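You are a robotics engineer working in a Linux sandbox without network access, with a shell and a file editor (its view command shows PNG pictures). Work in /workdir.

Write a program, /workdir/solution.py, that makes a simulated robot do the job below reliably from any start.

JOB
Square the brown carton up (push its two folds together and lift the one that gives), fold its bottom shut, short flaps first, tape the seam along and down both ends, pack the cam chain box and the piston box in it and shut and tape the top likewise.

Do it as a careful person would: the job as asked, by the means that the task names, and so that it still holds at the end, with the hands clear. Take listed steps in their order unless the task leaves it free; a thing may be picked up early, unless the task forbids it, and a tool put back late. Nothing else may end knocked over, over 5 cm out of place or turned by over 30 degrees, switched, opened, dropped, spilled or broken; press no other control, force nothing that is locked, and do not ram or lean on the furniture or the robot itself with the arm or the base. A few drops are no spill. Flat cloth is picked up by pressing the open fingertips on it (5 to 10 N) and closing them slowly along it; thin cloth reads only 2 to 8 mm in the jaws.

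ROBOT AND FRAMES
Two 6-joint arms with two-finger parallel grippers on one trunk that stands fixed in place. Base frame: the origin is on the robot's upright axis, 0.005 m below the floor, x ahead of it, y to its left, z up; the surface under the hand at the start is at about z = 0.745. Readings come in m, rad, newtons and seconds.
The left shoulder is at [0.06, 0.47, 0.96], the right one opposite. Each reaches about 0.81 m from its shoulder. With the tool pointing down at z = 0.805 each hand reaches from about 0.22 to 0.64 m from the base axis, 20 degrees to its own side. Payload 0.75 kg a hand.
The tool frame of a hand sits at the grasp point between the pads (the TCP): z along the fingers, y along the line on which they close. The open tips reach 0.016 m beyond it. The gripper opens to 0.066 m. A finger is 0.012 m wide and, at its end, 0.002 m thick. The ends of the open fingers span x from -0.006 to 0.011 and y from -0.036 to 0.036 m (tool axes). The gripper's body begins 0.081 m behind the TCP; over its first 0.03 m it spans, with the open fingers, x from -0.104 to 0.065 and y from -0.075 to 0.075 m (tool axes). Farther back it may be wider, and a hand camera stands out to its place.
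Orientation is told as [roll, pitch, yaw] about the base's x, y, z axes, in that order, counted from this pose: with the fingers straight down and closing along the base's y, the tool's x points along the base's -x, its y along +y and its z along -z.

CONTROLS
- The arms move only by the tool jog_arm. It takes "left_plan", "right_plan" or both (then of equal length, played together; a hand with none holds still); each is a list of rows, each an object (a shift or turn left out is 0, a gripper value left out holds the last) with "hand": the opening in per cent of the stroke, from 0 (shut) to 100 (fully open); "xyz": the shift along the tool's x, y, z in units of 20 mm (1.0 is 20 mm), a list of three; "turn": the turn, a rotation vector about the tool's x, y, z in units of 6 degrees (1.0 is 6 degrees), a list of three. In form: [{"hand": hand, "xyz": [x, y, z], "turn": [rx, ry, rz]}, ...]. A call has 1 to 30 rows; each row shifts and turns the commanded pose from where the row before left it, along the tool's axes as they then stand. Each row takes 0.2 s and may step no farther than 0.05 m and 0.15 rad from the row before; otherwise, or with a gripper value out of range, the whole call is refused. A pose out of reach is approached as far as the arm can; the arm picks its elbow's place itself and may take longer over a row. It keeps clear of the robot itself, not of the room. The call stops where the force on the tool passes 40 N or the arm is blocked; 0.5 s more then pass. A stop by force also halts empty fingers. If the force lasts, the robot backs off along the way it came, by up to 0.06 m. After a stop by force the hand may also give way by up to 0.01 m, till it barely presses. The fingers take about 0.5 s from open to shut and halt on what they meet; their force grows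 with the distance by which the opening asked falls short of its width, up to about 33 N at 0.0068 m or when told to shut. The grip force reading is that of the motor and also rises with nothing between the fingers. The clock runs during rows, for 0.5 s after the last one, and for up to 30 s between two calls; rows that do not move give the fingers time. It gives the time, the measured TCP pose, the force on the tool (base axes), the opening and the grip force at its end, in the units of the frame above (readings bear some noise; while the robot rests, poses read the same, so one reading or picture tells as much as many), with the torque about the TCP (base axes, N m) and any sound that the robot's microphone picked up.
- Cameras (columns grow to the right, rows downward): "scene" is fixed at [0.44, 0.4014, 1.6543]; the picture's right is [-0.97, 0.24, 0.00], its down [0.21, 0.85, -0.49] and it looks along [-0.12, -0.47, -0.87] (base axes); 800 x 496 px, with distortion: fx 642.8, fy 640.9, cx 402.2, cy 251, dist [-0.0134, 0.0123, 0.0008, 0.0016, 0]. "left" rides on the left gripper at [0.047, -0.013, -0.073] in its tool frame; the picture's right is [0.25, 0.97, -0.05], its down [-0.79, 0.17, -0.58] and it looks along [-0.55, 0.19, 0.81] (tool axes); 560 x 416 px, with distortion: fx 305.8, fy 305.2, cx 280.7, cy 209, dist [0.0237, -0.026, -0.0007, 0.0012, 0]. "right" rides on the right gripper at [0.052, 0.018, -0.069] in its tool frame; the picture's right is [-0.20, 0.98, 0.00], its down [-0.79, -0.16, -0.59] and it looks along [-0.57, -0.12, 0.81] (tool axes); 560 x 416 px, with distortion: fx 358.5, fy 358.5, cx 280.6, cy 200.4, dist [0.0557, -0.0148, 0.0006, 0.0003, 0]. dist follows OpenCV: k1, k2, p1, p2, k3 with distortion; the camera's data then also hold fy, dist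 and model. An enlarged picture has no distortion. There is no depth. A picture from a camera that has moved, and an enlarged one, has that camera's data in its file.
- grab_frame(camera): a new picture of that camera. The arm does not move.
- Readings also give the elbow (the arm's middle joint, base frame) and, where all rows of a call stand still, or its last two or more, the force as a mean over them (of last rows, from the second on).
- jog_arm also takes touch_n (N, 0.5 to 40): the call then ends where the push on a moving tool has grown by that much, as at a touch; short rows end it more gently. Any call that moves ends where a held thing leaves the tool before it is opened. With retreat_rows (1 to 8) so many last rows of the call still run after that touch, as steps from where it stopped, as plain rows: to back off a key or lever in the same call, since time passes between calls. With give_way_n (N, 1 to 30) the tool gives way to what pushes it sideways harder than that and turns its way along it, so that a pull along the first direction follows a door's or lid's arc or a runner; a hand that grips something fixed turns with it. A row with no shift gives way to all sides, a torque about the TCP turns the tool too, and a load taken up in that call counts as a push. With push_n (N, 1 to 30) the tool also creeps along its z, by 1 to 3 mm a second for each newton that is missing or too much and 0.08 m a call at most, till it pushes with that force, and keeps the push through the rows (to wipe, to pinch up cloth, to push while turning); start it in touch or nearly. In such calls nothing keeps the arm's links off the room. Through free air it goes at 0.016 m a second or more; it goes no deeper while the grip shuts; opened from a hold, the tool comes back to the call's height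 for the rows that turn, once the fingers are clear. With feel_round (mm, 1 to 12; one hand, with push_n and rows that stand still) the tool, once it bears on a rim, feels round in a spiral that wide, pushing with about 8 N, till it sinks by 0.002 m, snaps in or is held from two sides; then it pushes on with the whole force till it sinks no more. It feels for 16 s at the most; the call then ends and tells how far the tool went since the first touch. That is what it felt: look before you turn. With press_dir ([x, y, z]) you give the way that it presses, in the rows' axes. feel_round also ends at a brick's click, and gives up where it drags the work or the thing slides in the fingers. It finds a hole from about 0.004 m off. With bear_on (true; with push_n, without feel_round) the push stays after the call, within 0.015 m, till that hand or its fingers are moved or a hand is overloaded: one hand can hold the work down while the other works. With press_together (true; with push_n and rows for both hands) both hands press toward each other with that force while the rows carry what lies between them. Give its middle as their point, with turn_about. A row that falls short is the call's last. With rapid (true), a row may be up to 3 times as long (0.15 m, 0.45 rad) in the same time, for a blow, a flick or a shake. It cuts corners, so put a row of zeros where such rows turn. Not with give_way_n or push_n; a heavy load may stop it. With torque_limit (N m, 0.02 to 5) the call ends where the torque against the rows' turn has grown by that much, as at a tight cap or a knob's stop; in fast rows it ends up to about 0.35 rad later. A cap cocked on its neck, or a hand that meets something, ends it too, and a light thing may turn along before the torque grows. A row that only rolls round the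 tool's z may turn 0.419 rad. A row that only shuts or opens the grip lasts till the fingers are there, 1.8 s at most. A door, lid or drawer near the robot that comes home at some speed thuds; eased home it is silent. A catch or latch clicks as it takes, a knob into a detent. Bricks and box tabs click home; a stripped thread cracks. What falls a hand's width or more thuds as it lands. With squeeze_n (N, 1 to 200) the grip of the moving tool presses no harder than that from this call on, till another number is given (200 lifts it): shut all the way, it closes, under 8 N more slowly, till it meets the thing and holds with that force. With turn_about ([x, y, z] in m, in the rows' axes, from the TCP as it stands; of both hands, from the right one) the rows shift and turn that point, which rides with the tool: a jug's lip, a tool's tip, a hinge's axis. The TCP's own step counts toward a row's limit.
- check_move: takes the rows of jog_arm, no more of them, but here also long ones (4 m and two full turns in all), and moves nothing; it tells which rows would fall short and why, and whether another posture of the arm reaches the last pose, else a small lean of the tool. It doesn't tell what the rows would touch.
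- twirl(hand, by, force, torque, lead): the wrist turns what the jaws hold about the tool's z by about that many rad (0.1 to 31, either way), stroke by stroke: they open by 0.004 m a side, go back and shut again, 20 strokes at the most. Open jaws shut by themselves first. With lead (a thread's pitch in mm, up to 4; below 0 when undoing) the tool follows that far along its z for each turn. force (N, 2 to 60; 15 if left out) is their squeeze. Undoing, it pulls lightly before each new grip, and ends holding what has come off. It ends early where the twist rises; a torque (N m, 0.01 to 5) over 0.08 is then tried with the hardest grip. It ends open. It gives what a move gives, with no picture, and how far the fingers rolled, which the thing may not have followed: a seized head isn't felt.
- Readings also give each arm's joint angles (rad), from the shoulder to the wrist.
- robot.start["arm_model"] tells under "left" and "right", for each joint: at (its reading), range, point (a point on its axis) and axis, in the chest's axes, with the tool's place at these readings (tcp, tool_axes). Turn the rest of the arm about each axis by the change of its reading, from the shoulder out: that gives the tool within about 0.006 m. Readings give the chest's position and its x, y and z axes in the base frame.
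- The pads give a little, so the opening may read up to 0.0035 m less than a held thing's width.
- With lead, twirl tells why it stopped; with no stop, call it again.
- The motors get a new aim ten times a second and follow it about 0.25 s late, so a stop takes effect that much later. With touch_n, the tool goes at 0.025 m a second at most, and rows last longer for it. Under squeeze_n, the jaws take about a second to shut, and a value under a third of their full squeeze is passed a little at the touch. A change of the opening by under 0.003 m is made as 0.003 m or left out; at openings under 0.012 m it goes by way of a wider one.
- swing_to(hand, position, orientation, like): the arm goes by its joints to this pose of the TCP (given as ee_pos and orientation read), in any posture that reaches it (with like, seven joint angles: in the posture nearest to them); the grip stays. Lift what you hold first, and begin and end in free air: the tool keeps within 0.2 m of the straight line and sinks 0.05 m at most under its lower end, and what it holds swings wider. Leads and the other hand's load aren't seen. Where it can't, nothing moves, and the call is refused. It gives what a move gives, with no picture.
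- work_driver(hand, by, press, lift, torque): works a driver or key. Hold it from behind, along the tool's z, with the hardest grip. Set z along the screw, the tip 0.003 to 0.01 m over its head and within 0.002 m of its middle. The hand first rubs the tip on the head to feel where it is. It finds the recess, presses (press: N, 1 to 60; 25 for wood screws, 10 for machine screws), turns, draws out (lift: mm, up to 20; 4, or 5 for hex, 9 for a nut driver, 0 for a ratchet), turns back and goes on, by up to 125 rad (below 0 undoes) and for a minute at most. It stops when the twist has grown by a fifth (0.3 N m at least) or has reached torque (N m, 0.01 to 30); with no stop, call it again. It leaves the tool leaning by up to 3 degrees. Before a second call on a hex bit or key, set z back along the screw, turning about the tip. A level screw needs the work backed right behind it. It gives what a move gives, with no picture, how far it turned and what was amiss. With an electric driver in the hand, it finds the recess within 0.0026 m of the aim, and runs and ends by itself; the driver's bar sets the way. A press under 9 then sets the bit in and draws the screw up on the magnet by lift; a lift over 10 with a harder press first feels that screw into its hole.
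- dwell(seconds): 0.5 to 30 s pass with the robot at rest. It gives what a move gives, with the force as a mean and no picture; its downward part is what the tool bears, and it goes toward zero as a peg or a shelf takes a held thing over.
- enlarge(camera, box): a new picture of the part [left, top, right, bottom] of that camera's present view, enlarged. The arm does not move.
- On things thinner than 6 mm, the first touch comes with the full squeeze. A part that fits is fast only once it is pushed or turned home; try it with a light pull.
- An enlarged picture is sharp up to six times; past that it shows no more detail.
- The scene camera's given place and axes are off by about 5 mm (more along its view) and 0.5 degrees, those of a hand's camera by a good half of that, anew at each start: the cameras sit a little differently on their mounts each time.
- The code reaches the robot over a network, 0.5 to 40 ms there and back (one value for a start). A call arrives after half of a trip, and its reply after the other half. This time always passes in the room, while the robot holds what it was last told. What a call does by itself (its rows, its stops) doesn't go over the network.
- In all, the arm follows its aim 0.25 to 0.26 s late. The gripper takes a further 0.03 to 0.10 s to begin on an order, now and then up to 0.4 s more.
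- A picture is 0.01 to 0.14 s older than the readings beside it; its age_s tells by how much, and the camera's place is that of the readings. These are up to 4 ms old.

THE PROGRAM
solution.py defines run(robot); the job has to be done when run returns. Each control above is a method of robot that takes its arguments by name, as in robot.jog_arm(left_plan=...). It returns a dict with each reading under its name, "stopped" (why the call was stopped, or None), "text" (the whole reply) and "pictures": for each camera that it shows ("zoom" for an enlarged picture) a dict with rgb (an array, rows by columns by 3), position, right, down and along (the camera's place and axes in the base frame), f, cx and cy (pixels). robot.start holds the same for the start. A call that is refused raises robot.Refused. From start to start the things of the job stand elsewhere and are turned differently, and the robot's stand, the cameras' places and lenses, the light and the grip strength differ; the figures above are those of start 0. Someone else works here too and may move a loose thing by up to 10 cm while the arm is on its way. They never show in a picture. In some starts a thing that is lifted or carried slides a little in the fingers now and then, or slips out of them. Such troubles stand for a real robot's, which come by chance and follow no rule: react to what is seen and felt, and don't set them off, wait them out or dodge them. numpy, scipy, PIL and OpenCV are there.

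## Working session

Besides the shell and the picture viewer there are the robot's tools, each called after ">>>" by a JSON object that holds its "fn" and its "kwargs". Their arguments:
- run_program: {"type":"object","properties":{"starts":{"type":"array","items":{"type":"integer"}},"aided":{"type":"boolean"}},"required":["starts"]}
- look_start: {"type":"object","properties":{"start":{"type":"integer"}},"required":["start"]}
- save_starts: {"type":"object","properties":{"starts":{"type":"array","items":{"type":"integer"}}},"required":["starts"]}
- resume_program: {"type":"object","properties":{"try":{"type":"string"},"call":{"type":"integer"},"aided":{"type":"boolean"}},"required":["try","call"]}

Start 0 reads:
time_s: 0.0
left_ee_pos: [0.2727, 0.1004, 1.07]
left_orientation: [0.01, 0.005, -0.002]
left_wrist_force: [-0.1, 0.2, -0.6]
left_ft_torque: [-0.01, 0.03, -0.01]
left_opening: 0.066
left_grip_force: 0.1
left_joint angles: [1.049, 0.246, 0.0, 1.215, 0.0, 1.695, 1.047]
left_elbow: [0.1251, 0.3569, 1.2369]
right_ee_pos: [0.3478, -0.232, 1.0024]
right_orientation: [-0.005, 0.009, 0.0]
right_wrist_force: [-0.3, 0.1, 1.0]
right_ft_torque: [-0.04, -0.01, 0.02]
right_opening: 0.066
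right_grip_force: 0.0
right_joint angles: [0.691, 0.07, 0.0, 1.679, 0.002, 1.405, 0.689]
right_elbow: [0.1221, -0.419, 1.255]
chest position: [-0.0002, -0.0, 0.96]
chest axes: [[1.0, -0.0003, 0.0], [0.0003, 1.0, 0.0], [0.0, 0.0, 1.0]]
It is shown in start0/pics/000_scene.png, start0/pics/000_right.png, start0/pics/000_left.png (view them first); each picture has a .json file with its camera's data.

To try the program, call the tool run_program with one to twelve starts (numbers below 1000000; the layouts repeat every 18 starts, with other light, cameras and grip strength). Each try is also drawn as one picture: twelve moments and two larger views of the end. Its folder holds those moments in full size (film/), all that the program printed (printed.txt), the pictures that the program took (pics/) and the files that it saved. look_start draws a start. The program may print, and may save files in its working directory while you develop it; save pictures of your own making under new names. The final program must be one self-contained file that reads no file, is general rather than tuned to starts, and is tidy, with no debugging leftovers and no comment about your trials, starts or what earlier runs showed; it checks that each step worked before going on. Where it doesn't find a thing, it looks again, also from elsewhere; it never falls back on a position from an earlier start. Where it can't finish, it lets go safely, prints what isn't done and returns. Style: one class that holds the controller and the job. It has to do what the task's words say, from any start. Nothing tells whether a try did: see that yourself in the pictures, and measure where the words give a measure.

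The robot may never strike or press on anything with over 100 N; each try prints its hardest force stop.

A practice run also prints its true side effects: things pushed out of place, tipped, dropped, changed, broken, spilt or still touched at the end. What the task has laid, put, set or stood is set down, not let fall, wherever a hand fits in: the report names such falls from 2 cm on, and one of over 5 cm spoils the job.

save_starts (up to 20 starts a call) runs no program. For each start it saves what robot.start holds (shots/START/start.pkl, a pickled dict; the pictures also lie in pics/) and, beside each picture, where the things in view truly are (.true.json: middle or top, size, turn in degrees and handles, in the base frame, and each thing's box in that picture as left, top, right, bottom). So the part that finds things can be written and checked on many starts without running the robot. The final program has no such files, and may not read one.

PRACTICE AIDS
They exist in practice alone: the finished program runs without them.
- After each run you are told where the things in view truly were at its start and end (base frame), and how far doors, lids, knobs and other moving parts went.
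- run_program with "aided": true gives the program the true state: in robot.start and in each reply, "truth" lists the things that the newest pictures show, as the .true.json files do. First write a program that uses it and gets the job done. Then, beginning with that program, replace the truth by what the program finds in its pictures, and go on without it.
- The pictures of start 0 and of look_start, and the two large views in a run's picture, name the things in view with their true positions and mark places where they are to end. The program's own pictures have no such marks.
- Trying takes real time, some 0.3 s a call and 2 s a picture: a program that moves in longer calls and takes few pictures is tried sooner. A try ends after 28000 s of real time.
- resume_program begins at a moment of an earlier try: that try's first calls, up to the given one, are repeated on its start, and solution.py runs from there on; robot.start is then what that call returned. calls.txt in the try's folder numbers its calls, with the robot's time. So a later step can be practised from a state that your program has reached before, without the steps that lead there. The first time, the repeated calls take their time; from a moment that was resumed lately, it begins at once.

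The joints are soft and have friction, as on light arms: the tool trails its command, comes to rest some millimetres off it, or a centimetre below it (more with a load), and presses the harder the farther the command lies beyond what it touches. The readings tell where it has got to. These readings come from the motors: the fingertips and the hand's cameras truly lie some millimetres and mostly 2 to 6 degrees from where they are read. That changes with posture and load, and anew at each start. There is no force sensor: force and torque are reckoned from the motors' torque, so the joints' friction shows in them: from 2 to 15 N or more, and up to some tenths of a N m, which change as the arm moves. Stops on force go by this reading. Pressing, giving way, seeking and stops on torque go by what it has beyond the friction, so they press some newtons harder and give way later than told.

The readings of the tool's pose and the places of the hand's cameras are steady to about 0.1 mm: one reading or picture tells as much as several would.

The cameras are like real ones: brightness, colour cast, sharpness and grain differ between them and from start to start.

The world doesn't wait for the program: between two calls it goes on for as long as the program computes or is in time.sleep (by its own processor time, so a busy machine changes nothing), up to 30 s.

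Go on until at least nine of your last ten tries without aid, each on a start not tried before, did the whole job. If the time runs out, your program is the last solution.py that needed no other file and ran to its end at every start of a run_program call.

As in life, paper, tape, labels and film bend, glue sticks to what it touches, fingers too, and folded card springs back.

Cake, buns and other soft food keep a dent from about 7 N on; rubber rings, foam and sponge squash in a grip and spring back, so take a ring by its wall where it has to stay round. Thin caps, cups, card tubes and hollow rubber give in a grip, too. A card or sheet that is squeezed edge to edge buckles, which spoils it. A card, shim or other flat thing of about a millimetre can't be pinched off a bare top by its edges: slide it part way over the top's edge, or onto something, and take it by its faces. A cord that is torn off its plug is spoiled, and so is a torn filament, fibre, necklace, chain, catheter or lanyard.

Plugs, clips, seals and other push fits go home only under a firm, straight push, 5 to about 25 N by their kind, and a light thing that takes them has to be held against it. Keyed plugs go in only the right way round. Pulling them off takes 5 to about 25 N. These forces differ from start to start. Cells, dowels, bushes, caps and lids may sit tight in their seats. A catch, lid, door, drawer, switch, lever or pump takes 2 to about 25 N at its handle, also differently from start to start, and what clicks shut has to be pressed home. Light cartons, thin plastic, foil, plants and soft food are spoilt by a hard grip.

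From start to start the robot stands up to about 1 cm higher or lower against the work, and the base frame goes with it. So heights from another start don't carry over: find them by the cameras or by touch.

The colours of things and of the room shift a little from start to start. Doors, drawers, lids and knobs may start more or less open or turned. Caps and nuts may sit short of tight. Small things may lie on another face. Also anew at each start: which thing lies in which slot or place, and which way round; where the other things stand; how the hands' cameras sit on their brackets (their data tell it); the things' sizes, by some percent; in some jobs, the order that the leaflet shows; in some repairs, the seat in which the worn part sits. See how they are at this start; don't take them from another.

```bash
cd /workdir && ls -laR . | head -50 && cat start0/pics/*.json && nproc && free -g && python3 -c "import cv2, scipy, numpy; print(cv2.__version__, scipy.__version__, numpy.__version__)"; pip list 2>/dev/null
```

```text
.:
total 16
drwxr-xr-x  4 agent agent 4096 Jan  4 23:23 .
drwxr-xr-x 22 root  root  4096 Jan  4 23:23 ..
drwxr-xr-x  2 agent agent 4096 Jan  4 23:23 pics
drwxr-xr-x  3 agent agent 4096 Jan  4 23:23 start0

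./pics:
total 8
drwxr-xr-x 2 agent agent 4096 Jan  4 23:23 .
drwxr-xr-x 4 agent agent 4096 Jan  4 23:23 ..

./start0:
total 12
drwxr-xr-x 3 agent agent 4096 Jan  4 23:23 .
drwxr-xr-x 4 agent agent 4096 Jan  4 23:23 ..
drwxr-xr-x 2 agent agent 4096 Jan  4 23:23 pics

./start0/pics:
total 1108
drwxr-xr-x 2 agent agent   4096 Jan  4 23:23 .
drwxr-xr-x 3 agent agent   4096 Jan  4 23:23 ..
-rw-r--r-- 1 agent agent    275 Jan  1  1970 000_left.json
-rw-r--r-- 1 agent agent 299614 Jan  1  1970 000_left.png
-rw-r--r-- 1 agent agent    278 Jan  1  1970 000_right.json
-rw-r--r-- 1 agent agent 323517 Jan  1  1970 000_right.png
-rw-r--r-- 1 agent agent    272 Jan  1  1970 000_scene.json
-rw-r--r-- 1 agent agent 486274 Jan  1  1970 000_scene.png
{"position": [0.2248, 0.0862, 1.1433], "right": [-0.2472, 0.9668, 0.0649], "down": [0.798, 0.1651, 0.5796], "along": [0.5497, 0.1951, -0.8123], "f": 305.8, "cx": 280.7, "cy": 209.0, "fy": 305.2, "dist": [0.0237, -0.026, -0.0007, 0.0012, 0], "model": "radial", "age_s": 0.077}{"position": [0.2972, -0.2123, 1.0715], "right": [0.203, 0.9791, -0.0114], "down": [0.8001, -0.1592, 0.5784], "along": [0.5645, -0.1265, -0.8157], "f": 358.5, "cx": 280.6, "cy": 200.4, "fy": 358.5, "dist": [0.0557, -0.0148, 0.0006, 0.0003, 0], "model": "radial", "age_s": 0.081}{"position": [0.44, 0.4014, 1.6543], "right": [-0.9696, 0.2448, 0.0], "down": [0.2138, 0.847, -0.4867], "along": [-0.1191, -0.4719, -0.8736], "f": 642.8, "cx": 402.2, "cy": 251.0, "fy": 640.9, "dist": [-0.0134, 0.0123, 0.0008, 0.0016, 0], "model": "radial", "age_s": 0.09}2
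               total        used        free      shared  buff/cache   available
Mem:               3           0           3           0           0           3
Swap:              0           0           0
4.12.0 1.16.1 2.3.5
```

View /workdir/start0/pics/000_scene.png

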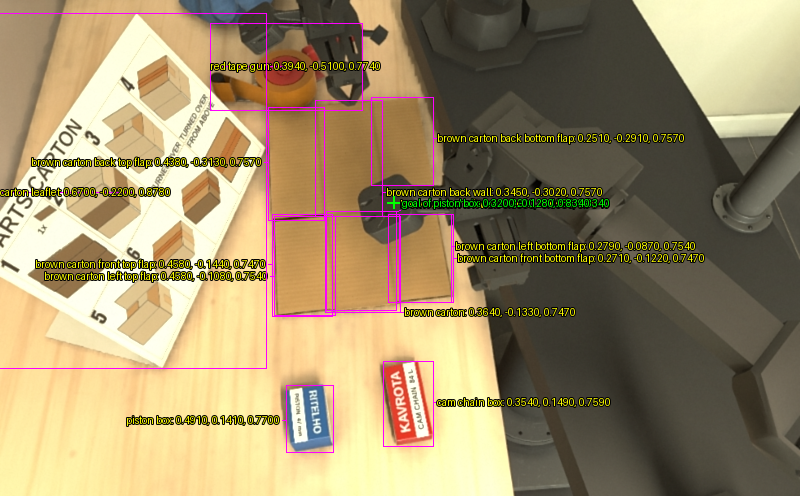

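View /workdir/start0/pics/000_right.png

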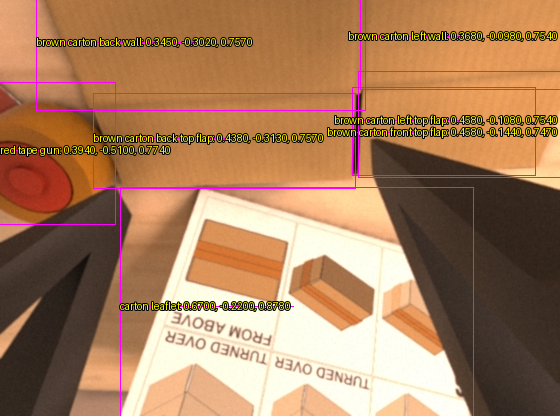

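View /workdir/start0/pics/000_left.png

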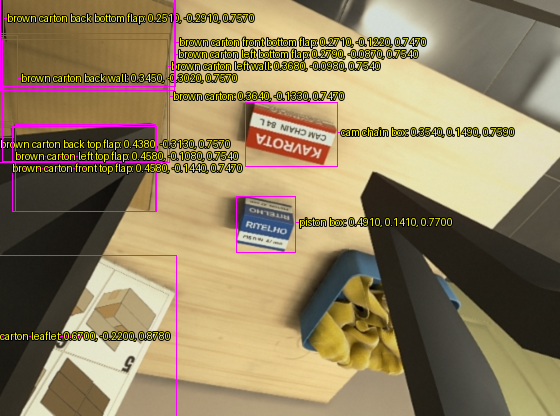

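>>> {"fn": "save_starts", "kwargs": {"starts": [0,1,2,3,4,5,6,7,8,9,10,11,12,13,14,15,16,17]}}

```text
shots/0: start.pkl, pics/000_scene.true.json, pics/000_right.true.json, pics/000_left.true.json
shots/1: start.pkl, pics/000_scene.true.json, pics/000_right.true.json, pics/000_left.true.json
shots/2: start.pkl, pics/000_scene.true.json, pics/000_right.true.json, pics/000_left.true.json
shots/3: start.pkl, pics/000_scene.true.json, pics/000_right.true.json, pics/000_left.true.json
shots/4: start.pkl, pics/000_scene.true.json, pics/000_right.true.json, pics/000_left.true.json
shots/5: start.pkl, pics/000_scene.true.json, pics/000_right.true.json, pics/000_left.true.json
shots/6: start.pkl, pics/000_scene.true.json, pics/000_right.true.json, pics/000_left.true.json
shots/7: start.pkl, pics/000_scene.true.json, pics/000_right.true.json, pics/000_left.true.json
shots/8: start.pkl, pics/000_scene.true.json, pics/000_right.true.json, pics/000_left.true.json
shots/9: start.pkl, pics/000_scene.true.json, pics/000_right.true.json, pics/000_left.true.json
shots/10: start.pkl, pics/000_scene.true.json, pics/000_right.true.json, pics/000_left.true.json
shots/11: start.pkl, pics/000_scene.true.json, pics/000_right.true.json, pics/000_left.true.json
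shots/12: start.pkl, pics/000_scene.true.json, pics/000_right.true.json, pics/000_left.true.json
shots/13: start.pkl, pics/000_scene.true.json, pics/000_right.true.json, pics/000_left.true.json
shots/14: start.pkl, pics/000_scene.true.json, pics/000_right.true.json, pics/000_left.true.json
shots/15: start.pkl, pics/000_scene.true.json, pics/000_right.true.json, pics/000_left.true.json
shots/16: start.pkl, pics/000_scene.true.json, pics/000_right.true.json, pics/000_left.true.json
shots/17: start.pkl, pics/000_scene.true.json, pics/000_right.true.json, pics/000_left.true.json
```

```bash
cd /workdir && ls shots/0 shots/0/pics; python3 -c "
import json
d=json.load(open('shots/0/pics/000_scene.true.json'))
print(type(d))
for t in (d if isinstance(d,list) else d.items()): print(t)
import pickle
s=pickle.load(open('shots/0/start.pkl','rb'))
for k,v in s.items():
    if k!='pictures': print(k,':',v)
for k,v in s['pictures'].items():
    print(k,{a:(b if a!='rgb' else b.shape) for a,b in v.items()})
"
```

```text
shots/0:
pics
start.pkl

shots/0/pics:
000_left.json
000_left.png
000_left.true.json
000_right.json
000_right.png
000_right.true.json
000_scene.json
000_scene.png
000_scene.true.json
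<class 'dict'>
('time_s', 0.0)
('things', [{'name': 'brown carton', 'centre': [0.364, -0.133, 0.747], 'size': [0.24, 0.101, 0.004], 'yaw': -97.0, 'tilt': 0, 'foot_top_z': [0.745, 0.749], 'box': [325, 216, 400, 312]}, {'name': 'cam chain box', 'centre': [0.354, 0.149, 0.759], 'size': [0.106, 0.05, 0.027], 'yaw': -94.0, 'tilt': 0, 'foot_top_z': [0.745, 0.772], 'box': [383, 361, 433, 446]}, {'name': 'brown carton inside', 'top': [0.32, -0.128, 0.834], 'size': [0.228, 0.158], 'yaw': -97.0}, {'name': 'piston box', 'centre': [0.491, 0.141, 0.77], 'size': [0.072, 0.052, 0.05], 'yaw': 86.0, 'tilt': 0, 'foot_top_z': [0.745, 0.796], 'box': [286, 385, 333, 452]}, {'name': 'brown carton back wall', 'centre': [0.345, -0.302, 0.757], 'moves': 'turns', 'axis': [-0.99, 0.12, 0.0], 'pivot': [0.331, -0.421, 0.755], 'now': 178.0, 'shut_open': [90.0, 0.0], 'box': [315, 100, 382, 216]}, {'name': 'brown carton back bottom flap', 'centre': [0.251, -0.291, 0.757], 'handles': [[0.212, -0.325, 0.757]], 'moves': 'turns', 'axis': [-0.12, -0.99, 0.0], 'pivot': [0.294, -0.296, 0.757], 'now': 0.0, 'shut_open': [90.0, 0.0], 'box': [371, 97, 433, 185]}, {'name': 'brown carton back top flap', 'centre': [0.438, -0.313, 0.757], 'handles': [[0.472, -0.317, 0.757]], 'moves': 'turns', 'axis': [0.12, 0.99, 0.0], 'pivot': [0.395, -0.307, 0.757], 'now': 0.0, 'shut_open': [90.0, 0.0], 'box': [268, 107, 324, 220]}, {'name': 'brown carton left wall', 'centre': [0.368, -0.098, 0.754], 'moves': 'turns', 'axis': [-0.99, 0.12, 0.0], 'pivot': [0.359, -0.182, 0.755], 'now': 2.0, 'shut_open': [90.0, 0.0], 'box': [326, 211, 396, 310]}, {'name': 'brown carton front bottom flap', 'centre': [0.271, -0.122, 0.747], 'handles': [[0.241, -0.079, 0.747]], 'moves': 'turns', 'axis': [0.12, 0.99, 0.0], 'pivot': [0.314, -0.127, 0.747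], 'now': 0.0, 'shut_open': [90.0, 0.0], 'box': [399, 214, 453, 302]}, {'name': 'brown carton front top flap', 'centre': [0.458, -0.144, 0.747], 'handles': [[0.492, -0.148, 0.747]], 'moves': 'turns', 'axis': [-0.12, -0.99, 0.0], 'pivot': [0.415, -0.139, 0.747], 'now': 0.0, 'shut_open': [90.0, 0.0], 'box': [272, 214, 332, 316]}, {'name': 'brown carton left bottom flap', 'centre': [0.279, -0.087, 0.754], 'handles': [[0.241, -0.111, 0.755]], 'moves': 'turns', 'axis': [-0.12, -0.99, 0.03], 'pivot': [0.322, -0.092, 0.754], 'now': 0.0, 'shut_open': [90.0, 0.0], 'box': [388, 214, 451, 302]}, {'name': 'brown carton left top flap', 'centre': [0.458, -0.108, 0.754], 'handles': [[0.492, -0.112, 0.754]], 'moves': 'turns', 'axis': [0.12, 0.99, -0.03], 'pivot': [0.415, -0.103, 0.754], 'now': 0.0, 'shut_open': [90.0, 0.0], 'box': [274, 216, 335, 315]}, {'name': 'red tape gun', 'centre': [0.394, -0.51, 0.774], 'size': [0.307, 0.125, 0.058], 'yaw': 25.0, 'tilt': 0, 'foot_top_z': [0.745, 0.803], 'handles': [[0.316, -0.565, 0.774]], 'box': [210, 23, 362, 110]}, {'name': 'carton leaflet', 'centre': [0.67, -0.22, 0.878], 'size': [0.42, 0.193, 0.265], 'yaw': -119.0, 'tilt': 0, 'foot_top_z': [0.745, 1.011], 'box': [-4, 13, 266, 368]}])
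stopped : None
text : time_s: 0.0
left_ee_pos: [0.2727, 0.1004, 1.07]
left_orientation: [0.01, 0.005, -0.002]
left_wrist_force: [-0.1, 0.2, -0.6]
left_ft_torque: [-0.01, 0.03, -0.01]
left_opening: 0.066
left_grip_force: 0.1
left_joint angles: [1.049, 0.246, 0.0, 1.215, 0.0, 1.695, 1.047]
left_elbow: [0.1251, 0.3569, 1.2369]
right_ee_pos: [0.3478, -0.232, 1.0024]
right_orientation: [-0.005, 0.009, 0.0]
right_wrist_force: [-0.3, 0.1, 1.0]
right_ft_torque: [-0.04, -0.01, 0.02]
right_opening: 0.066
right_grip_force: 0.0
right_joint angles: [0.691, 0.07, 0.0, 1.679, 0.002, 1.405, 0.689]
right_elbow: [0.1221, -0.419, 1.255]
chest position: [-0.0002, -0.0, 0.96]
chest axes: [[1.0, -0.0003, 0.0], [0.0003, 1.0, 0.0], [0.0, 0.0, 1.0]]
time_s : 0.0
left_ee_pos : [0.2727, 0.1004, 1.07]
left_orientation : [0.01, 0.005, -0.002]
left_wrist_force : [-0.1, 0.2, -0.6]
left_ft_torque : [-0.01, 0.03, -0.01]
left_opening : 0.066
left_grip_force : 0.1
left_joint angles : [1.049, 0.246, 0.0, 1.215, 0.0, 1.695, 1.047]
left_elbow : [0.1251, 0.3569, 1.2369]
right_ee_pos : [0.3478, -0.232, 1.0024]
right_orientation : [-0.005, 0.009, 0.0]
right_wrist_force : [-0.3, 0.1, 1.0]
right_ft_torque : [-0.04, -0.01, 0.02]
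right_opening : 0.066
right_grip_force : 0.0
right_joint angles : [0.691, 0.07, 0.0, 1.679, 0.002, 1.405, 0.689]
right_elbow : [0.1221, -0.419, 1.255]
chest position : [-0.0002, -0.0, 0.96]
chest axes : [[1.0, -0.0003, 0.0], [0.0003, 1.0, 0.0], [0.0, 0.0, 1.0]]
arm_model : {'left': {'at': [1.04912, 0.24574, 0.0, 1.21405, -0.00035, 1.69471, 1.04667], 'range': [[-3.05433, 3.05433], [-1.81514, 1.22173], [0.0, 0.0], [0.03491, 3.10669], [-3.05433, 3.05433], [-1.8326, 2.19911], [-3.05433, 3.05433]], 'point': [[0.06, 0.47, -0.0481], [0.06, 0.47, 0.0], [0.06, 0.47, 0.0], [0.1252, 0.3567, 0.2765], [0.2242, 0.1843, 0.2987], [0.2738, 0.0982, 0.3098], [0.2731, 0.0994, 0.205]], 'axis': [[0.0, 0.0, -1.0], [0.867, 0.4984, 0.0], [0.0, 0.0, 0.0], [0.867, 0.4984, 0.0], [-0.4953, 0.8616, -0.1109], [0.8669, 0.4984, 0.0003], [0.0061, -0.0113, 0.9999]], 'slides': [False, False, False, False, False, False, False], 'tcp': [0.2726, 0.1004, 0.11], 'tool_axes': [[-1.0, 0.0015, 0.0053], [0.0016, 0.9999, 0.0113], [-0.0053, 0.0113, -0.9999]]}, 'right': {'at': [0.69028, 0.06964, 0.0, 1.67866, 0.00157, 1.40412, 0.68853], 'range': [[-3.05433, 3.05433], [-1.81514, 1.22173], [0.0, 0.0], [0.03491, 3.10669], [-3.05433, 3.05433], [-1.8326, 2.19911], [-3.05433, 3.05433]], 'point': [[0.06, -0.47, -0.048], [0.06, -0.47, 0.0], [0.06, -0.47, 0.0], [0.1219, -0.4189, 0.2951], [0.2737, -0.2935, 0.2598], [0.3496, -0.2308, 0.2421], [0.3486, -0.2314, 0.1374]], 'axis': [[0.0, 0.0, 1.0], [-0.6368, 0.7711, 0.0], [0.0, 0.0, 0.0], [-0.6368, 0.7711, 0.0], [0.7589, 0.6267, -0.1766], [-0.6365, 0.7712, 0.0016], [-0.0095, -0.0057, -0.9999]], 'slides': [False, False, False, False, False, False, False], 'tcp': [0.3478, -0.232, 0.0424], 'tool_axes': [[-1.0, -0.0006, 0.0087], [-0.0007, 1.0, -0.0057], [-0.0087, -0.0057, -0.9999]]}}
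scene {'position': array([0.44  , 0.4014, 1.6543]), 'right': array([-0.9696,  0.2448,  0.    ]), 'down': array([ 0.2138,  0.847 , -0.4867]), 'along': array([-0.1191, -0.4719, -0.8736]), 'f': 642.8, 'cx': 402.2, 'cy': 251.0, 'fy': 640.9, 'dist': array([-0.0134,  0.0123,  0.0008,  0.0016,  0.    ]), 'model': 'radial', 'age_s': 0.09, 'rgb': (496, 800, 3)}
right {'position': array([ 0.2972, -0.2123,  1.0715]), 'right': array([ 0.203 ,  0.9791, -0.0114]), 'down': array([ 0.8001, -0.1592,  0.5784]), 'along': array([ 0.5645, -0.1265, -0.8157]), 'f': 358.5, 'cx': 280.6, 'cy': 200.4, 'fy': 358.5, 'dist': array([ 0.0557, -0.0148,  0.0006,  0.0003,  0.    ]), 'model': 'radial', 'age_s': 0.081, 'rgb': (416, 560, 3)}
left {'position': array([0.2248, 0.0862, 1.1433]), 'right': array([-0.2472,  0.9668,  0.0649]), 'down': array([0.798 , 0.1651, 0.5796]), 'along': array([ 0.5497,  0.1951, -0.8123]), 'f': 305.8, 'cx': 280.7, 'cy': 209.0, 'fy': 305.2, 'dist': array([ 0.0237, -0.026 , -0.0007,  0.0012,  0.    ]), 'model': 'radial', 'age_s': 0.077, 'rgb': (416, 560, 3)}
```

```bash
cd /workdir && mkdir -p view && python3 -c "
import cv2, numpy as np
for g in range(3):
    ims=[cv2.imread(f'shots/{i}/pics/000_scene.png') for i in range(g*6,g*6+6)]
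    for i,im in enumerate(ims): cv2.putText(im,str(g*6+i),(10,30),0,1,(0,0,255),2)
    cv2.imwrite(f'view/m{g}.png',np.vstack([np.hstack(ims[i:i+2]) for i in (0,2,4)]))
"; python3 -c "import mujoco" ; python3 -c "import matplotlib"; which gcc g++; python3 --version
```

```text
Python 3.13.15Traceback (most recent call last):
  File "<string>", line 1, in <module>
    import matplotlib
ModuleNotFoundError: No module named 'matplotlib'
which: no gcc in (/usr/local/sbin:/usr/local/bin:/usr/sbin:/usr/bin:/sbin:/bin)
which: no g++ in (/usr/local/sbin:/usr/local/bin:/usr/sbin:/usr/bin:/sbin:/bin)
```

```bash
cd /workdir && python3 -c "
import importlib.metadata as m
print(sorted((d.name,d.version) for d in m.distributions()))"
```

```text
[('PyOpenGL', '3.1.10'), ('absl-py', '2.2.2'), ('etils', '1.12.0'), ('fsspec', '2024.12.0'), ('glfw', '2.10.0'), ('importlib_resources', '6.4.4'), ('mujoco', '3.10.0'), ('numpy', '2.3.5'), ('opencv-python-headless', '4.12.0.88'), ('pillow', '12.3.0'), ('scipy', '1.16.1'), ('typing_extensions', '4.15.0'), ('zipp', '3.21.0')]
```

View /workdir/view/m0.png

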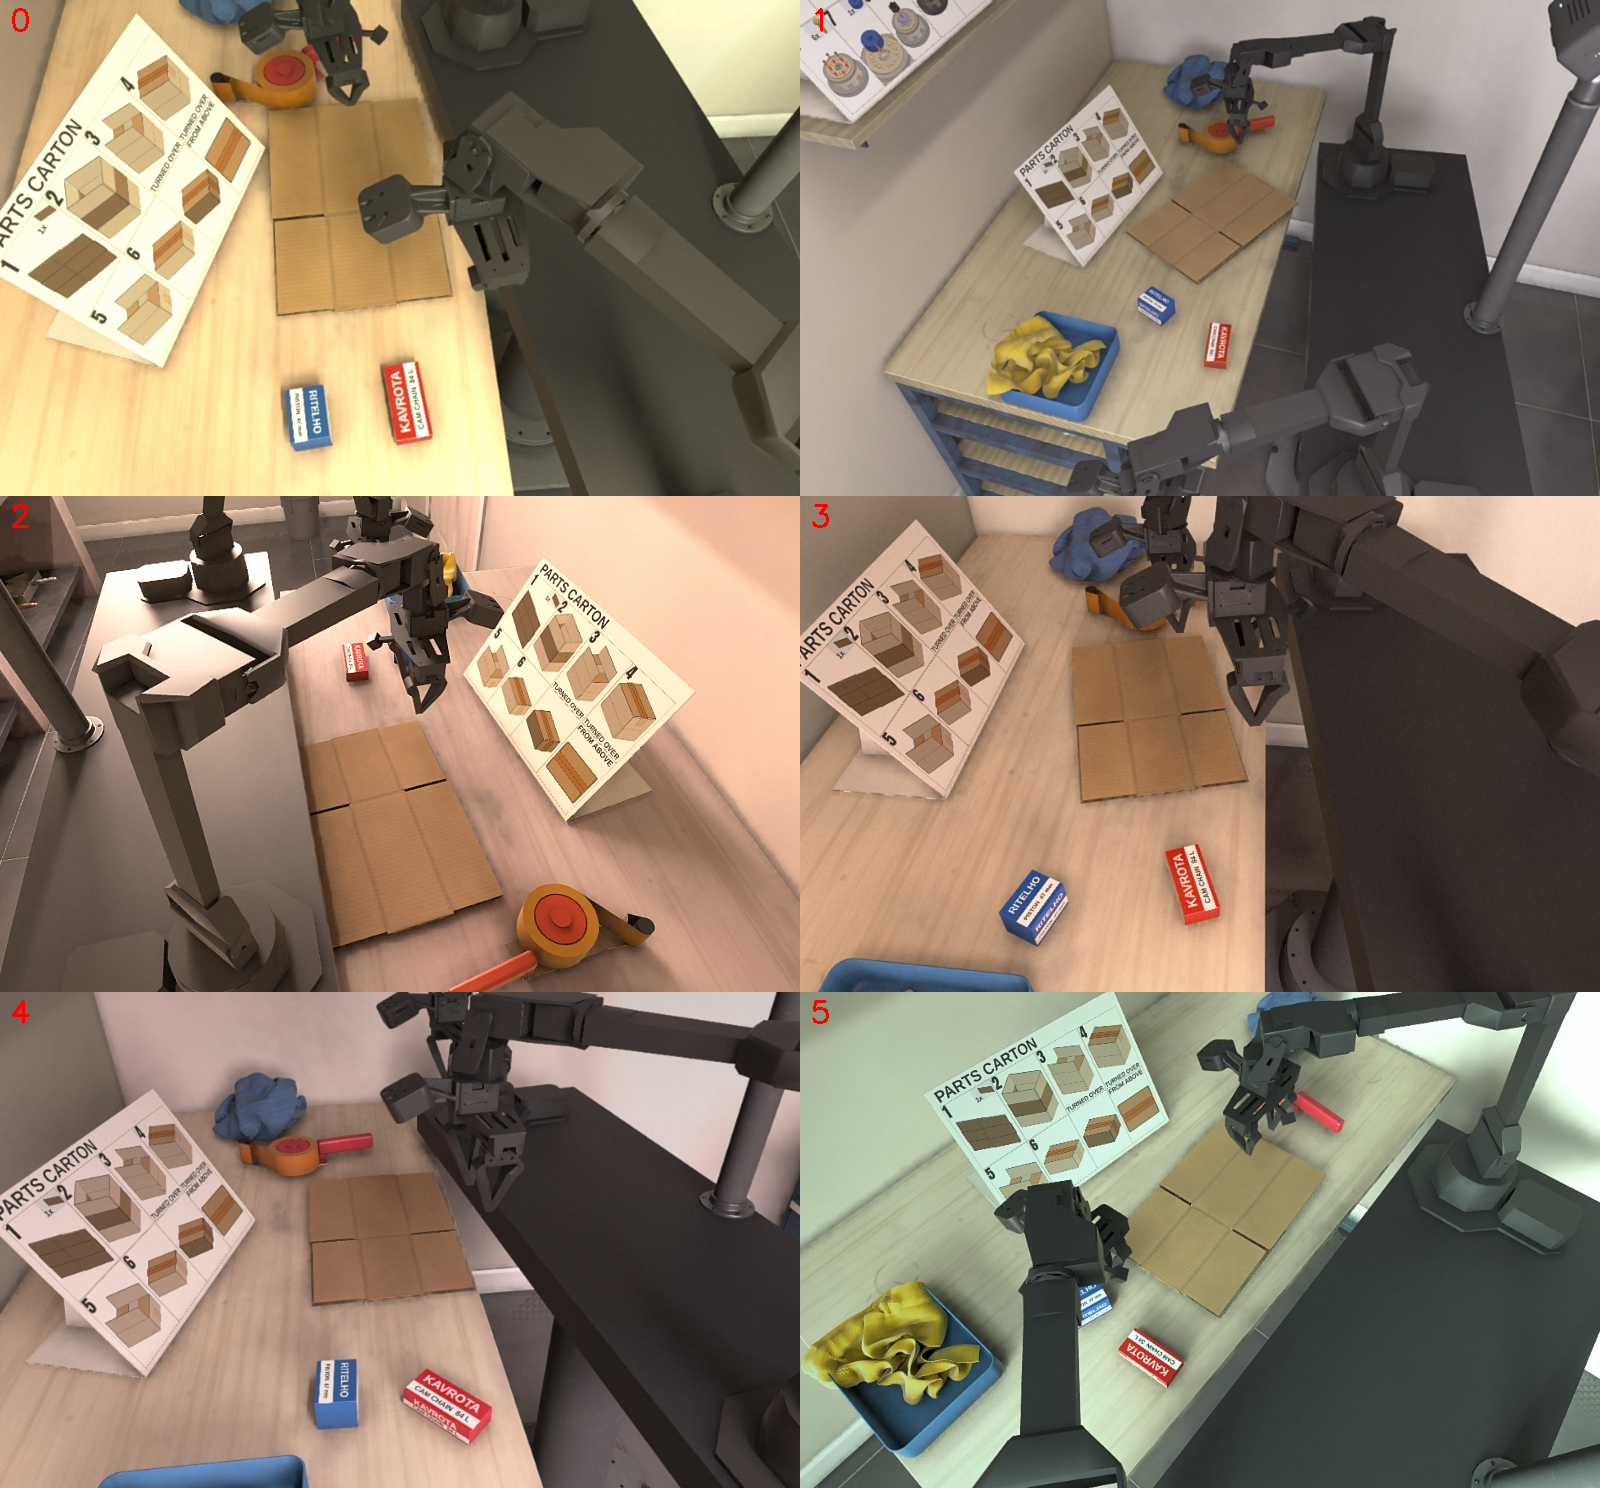

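View /workdir/view/m1.png

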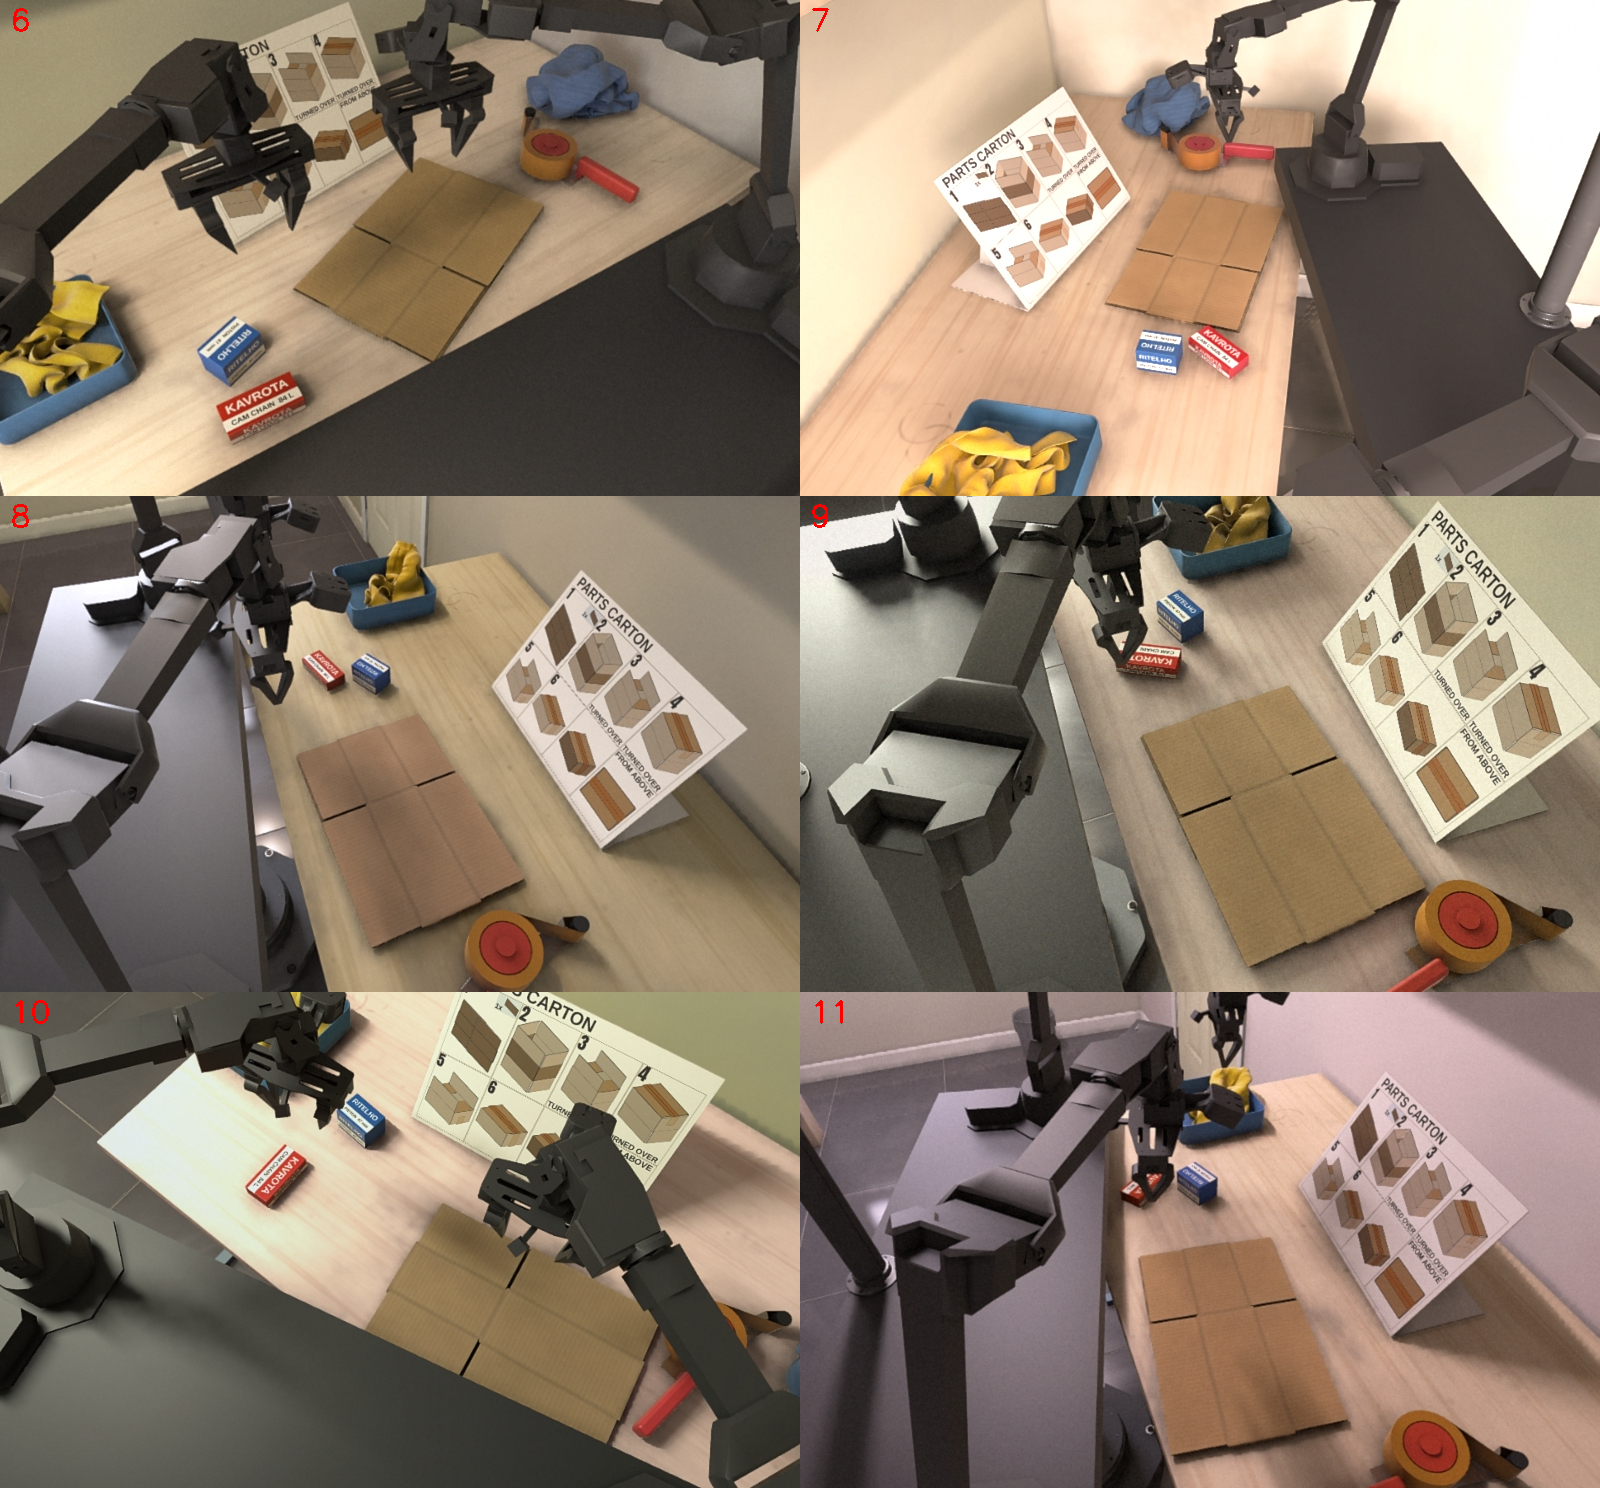

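View /workdir/view/m2.png

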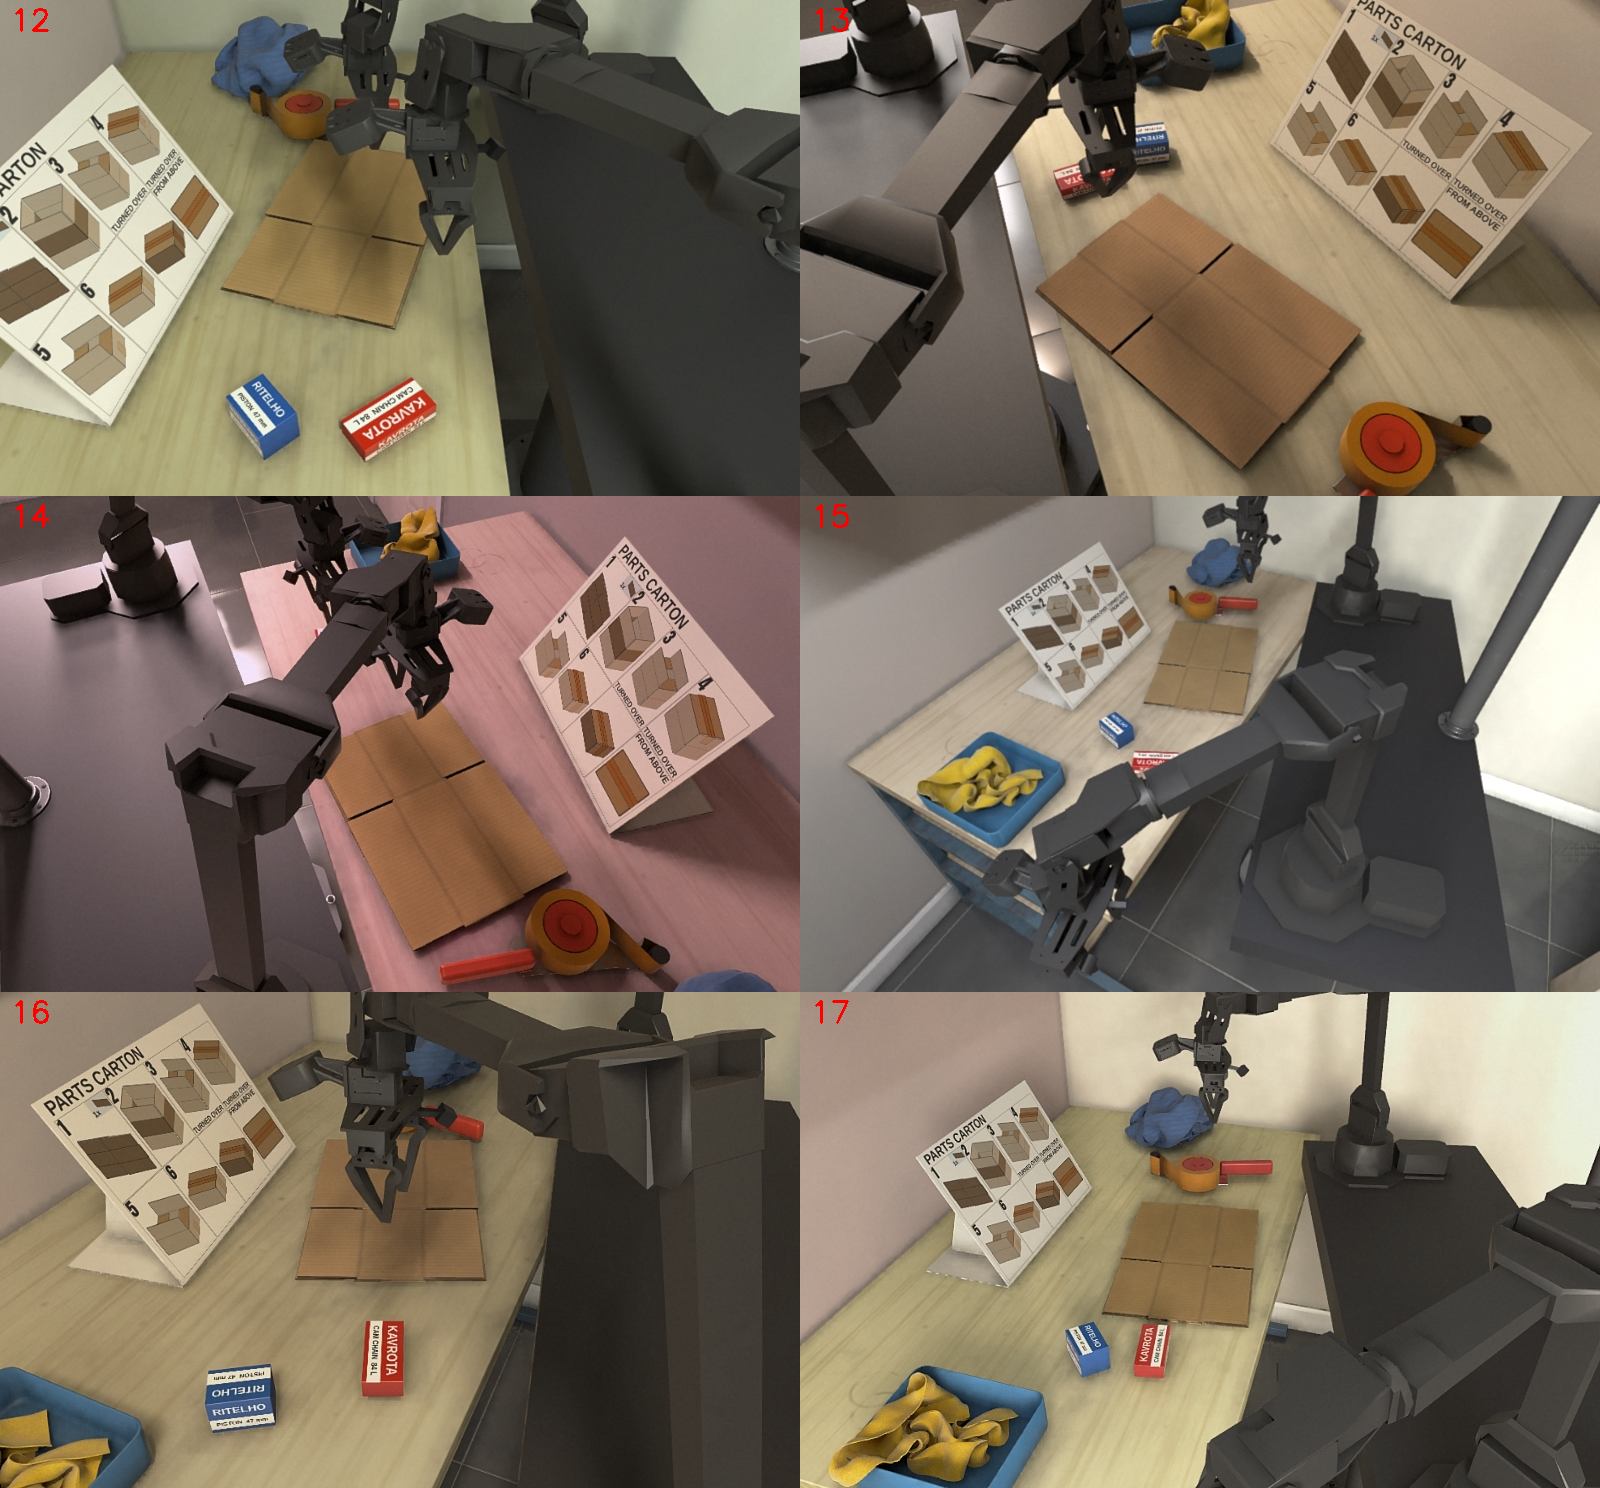

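```bash
cd /workdir && python3 -c "
import json,pickle
for i in range(18):
    T={}
    for c in ('scene','left','right'):
        for t in json.load(open(f'shots/{i}/pics/000_{c}.true.json'))['things']: T[t['name']]=t
    s=pickle.load(open(f'shots/{i}/start.pkl','rb'))
    def f(n):
        t=T.get(n)
        return '-' if t is None else f\"{t['centre']} {t['size']} {t['yaw']}\".replace(', ',',')
    print(i,'C',f('brown carton'),'G',f('red tape gun'),T['red tape gun']['handles'],'L',T['carton leaflet']['centre'],T['carton leaflet']['yaw'])
    print('   cam',f('cam chain box'),'pis',f('piston box'),'cam',s['pictures']['scene']['position'],[s['pictures'][c]['f'] for c in ('scene','left','right')])
    if i==1: print(list(T))
"
```

```text
0 C [0.364,-0.133,0.747] [0.24,0.101,0.004] -97.0 G [0.394,-0.51,0.774] [0.307,0.125,0.058] 25.0 [[0.316, -0.565, 0.774]] L [0.67, -0.22, 0.878] -119.0
   cam [0.354,0.149,0.759] [0.106,0.05,0.027] -94.0 pis [0.491,0.141,0.77] [0.072,0.052,0.05] 86.0 cam [0.44   0.4014 1.6543] [642.8, 305.8, 358.5]Traceback (most recent call last):
  File "<string>", line 11, in <module>
    print(i,'C',f('brown carton'),'G',f('red tape gun'),T['red tape gun']['handles'],'L',T['carton leaflet']['centre'],T['carton leaflet']['yaw'])
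                                                        ~^^^^^^^^^^^^^^^^
KeyError: 'red tape gun'
```

```bash
cd /workdir && python3 -c "
import json,pickle
for i in range(18):
    T={}
    for c in ('scene','left','right'):
        for t in json.load(open(f'shots/{i}/pics/000_{c}.true.json'))['things']: T[t['name']]=t
    s=pickle.load(open(f'shots/{i}/start.pkl','rb'))
    def g(n):
        for k in T:
            if k.endswith(n): return T[k]
    def f(n):
        t=g(n)
        return '-' if t is None else f\"{t['centre']} {t['size']} {t['yaw']}\".replace(', ',',')
    print(i,'C',f(' carton'),'G',f('tape gun'),g('tape gun')['handles'],'L',g('leaflet')['centre'],g('leaflet')['yaw'])
    print('   cam',f('cam chain box'),'pis',f('piston box'),'cam',s['pictures']['scene']['position'].round(2),[s['pictures'][c]['f'] for c in ('scene','left','right')])
    if i==1: print(list(T))
"
```

```text
0 C [0.364,-0.133,0.747] [0.24,0.101,0.004] -97.0 G [0.394,-0.51,0.774] [0.307,0.125,0.058] 25.0 [[0.316, -0.565, 0.774]] L [0.67, -0.22, 0.878] -119.0
   cam [0.354,0.149,0.759] [0.106,0.05,0.027] -94.0 pis [0.491,0.141,0.77] [0.072,0.052,0.05] 86.0 cam [0.44 0.4  1.65] [642.8, 305.8, 358.5]Traceback (most recent call last):
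  File "<string>", line 14, in <module>
    print(i,'C',f(' carton'),'G',f('tape gun'),g('tape gun')['handles'],'L',g('leaflet')['centre'],g('leaflet')['yaw'])
                                               ~~~~~~~~~~~~~^^^^^^^^^^^
TypeError: 'NoneType' object is not subscriptable
```

```bash
cd /workdir && python3 -c "
import json,pickle
for i in range(18):
    T={}
    for c in ('scene','left','right'):
        for t in json.load(open(f'shots/{i}/pics/000_{c}.true.json'))['things']: T[t['name']]=t
    s=pickle.load(open(f'shots/{i}/start.pkl','rb'))
    def g(n):
        for k in T:
            if k.endswith(n): return T[k]
    def f(n):
        t=g(n)
        return '-' if t is None else f\"{t['centre'][:2]} {t['size'] if n!='leaflet' else ''} {t['yaw']} {t.get('handles','')}\".replace(', ',',')
    print(i,'z',g(' carton')['foot_top_z'][0],'C',f(' carton'),'G',f('tape gun'),'L',f('leaflet'))
    print('   cam',f('cam chain box'),'pis',f('piston box'),'cam',s['pictures']['scene']['position'].round(2),[round(s['pictures'][c]['f']) for c in ('scene','left','right')])
    if i==1: print(list(T))
"
```

```text
0 z 0.745 C [0.364,-0.133] [0.24,0.101,0.004] -97.0  G [0.394,-0.51] [0.307,0.125,0.058] 25.0 [[0.316,-0.565,0.774]] L [0.67,-0.22]  -119.0 
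   cam [0.354,0.149] [0.106,0.05,0.027] -94.0  pis [0.491,0.141] [0.072,0.052,0.05] 86.0  cam [0.44 0.4  1.65] [643, 306, 358]
1 z 0.747 C [0.497,-0.258] [0.24,0.101,0.004] -125.0  G - L -
   cam [0.376,0.102] [0.106,0.05,0.027] 91.0  pis [0.536,0.017] [0.073,0.052,0.05] 150.0  cam [0.26 0.98 1.99] [662, 352, 359]
['brown carton', 'cam chain box', 'brown carton inside', 'piston box', 'brown carton back bottom flap', 'brown carton back wall', 'brown carton front bottom flap', 'brown carton left bottom flap', 'brown carton left wall', 'brown carton back top flap', 'brown carton front top flap', 'brown carton left top flap']Traceback (most recent call last):
  File "<string>", line 14, in <module>
    print(i,'z',g(' carton')['foot_top_z'][0],'C',f(' carton'),'G',f('tape gun'),'L',f('leaflet'))
                ~~~~~~~~~~~~^^^^^^^^^^^^^^
TypeError: 'NoneType' object is not subscriptable
```

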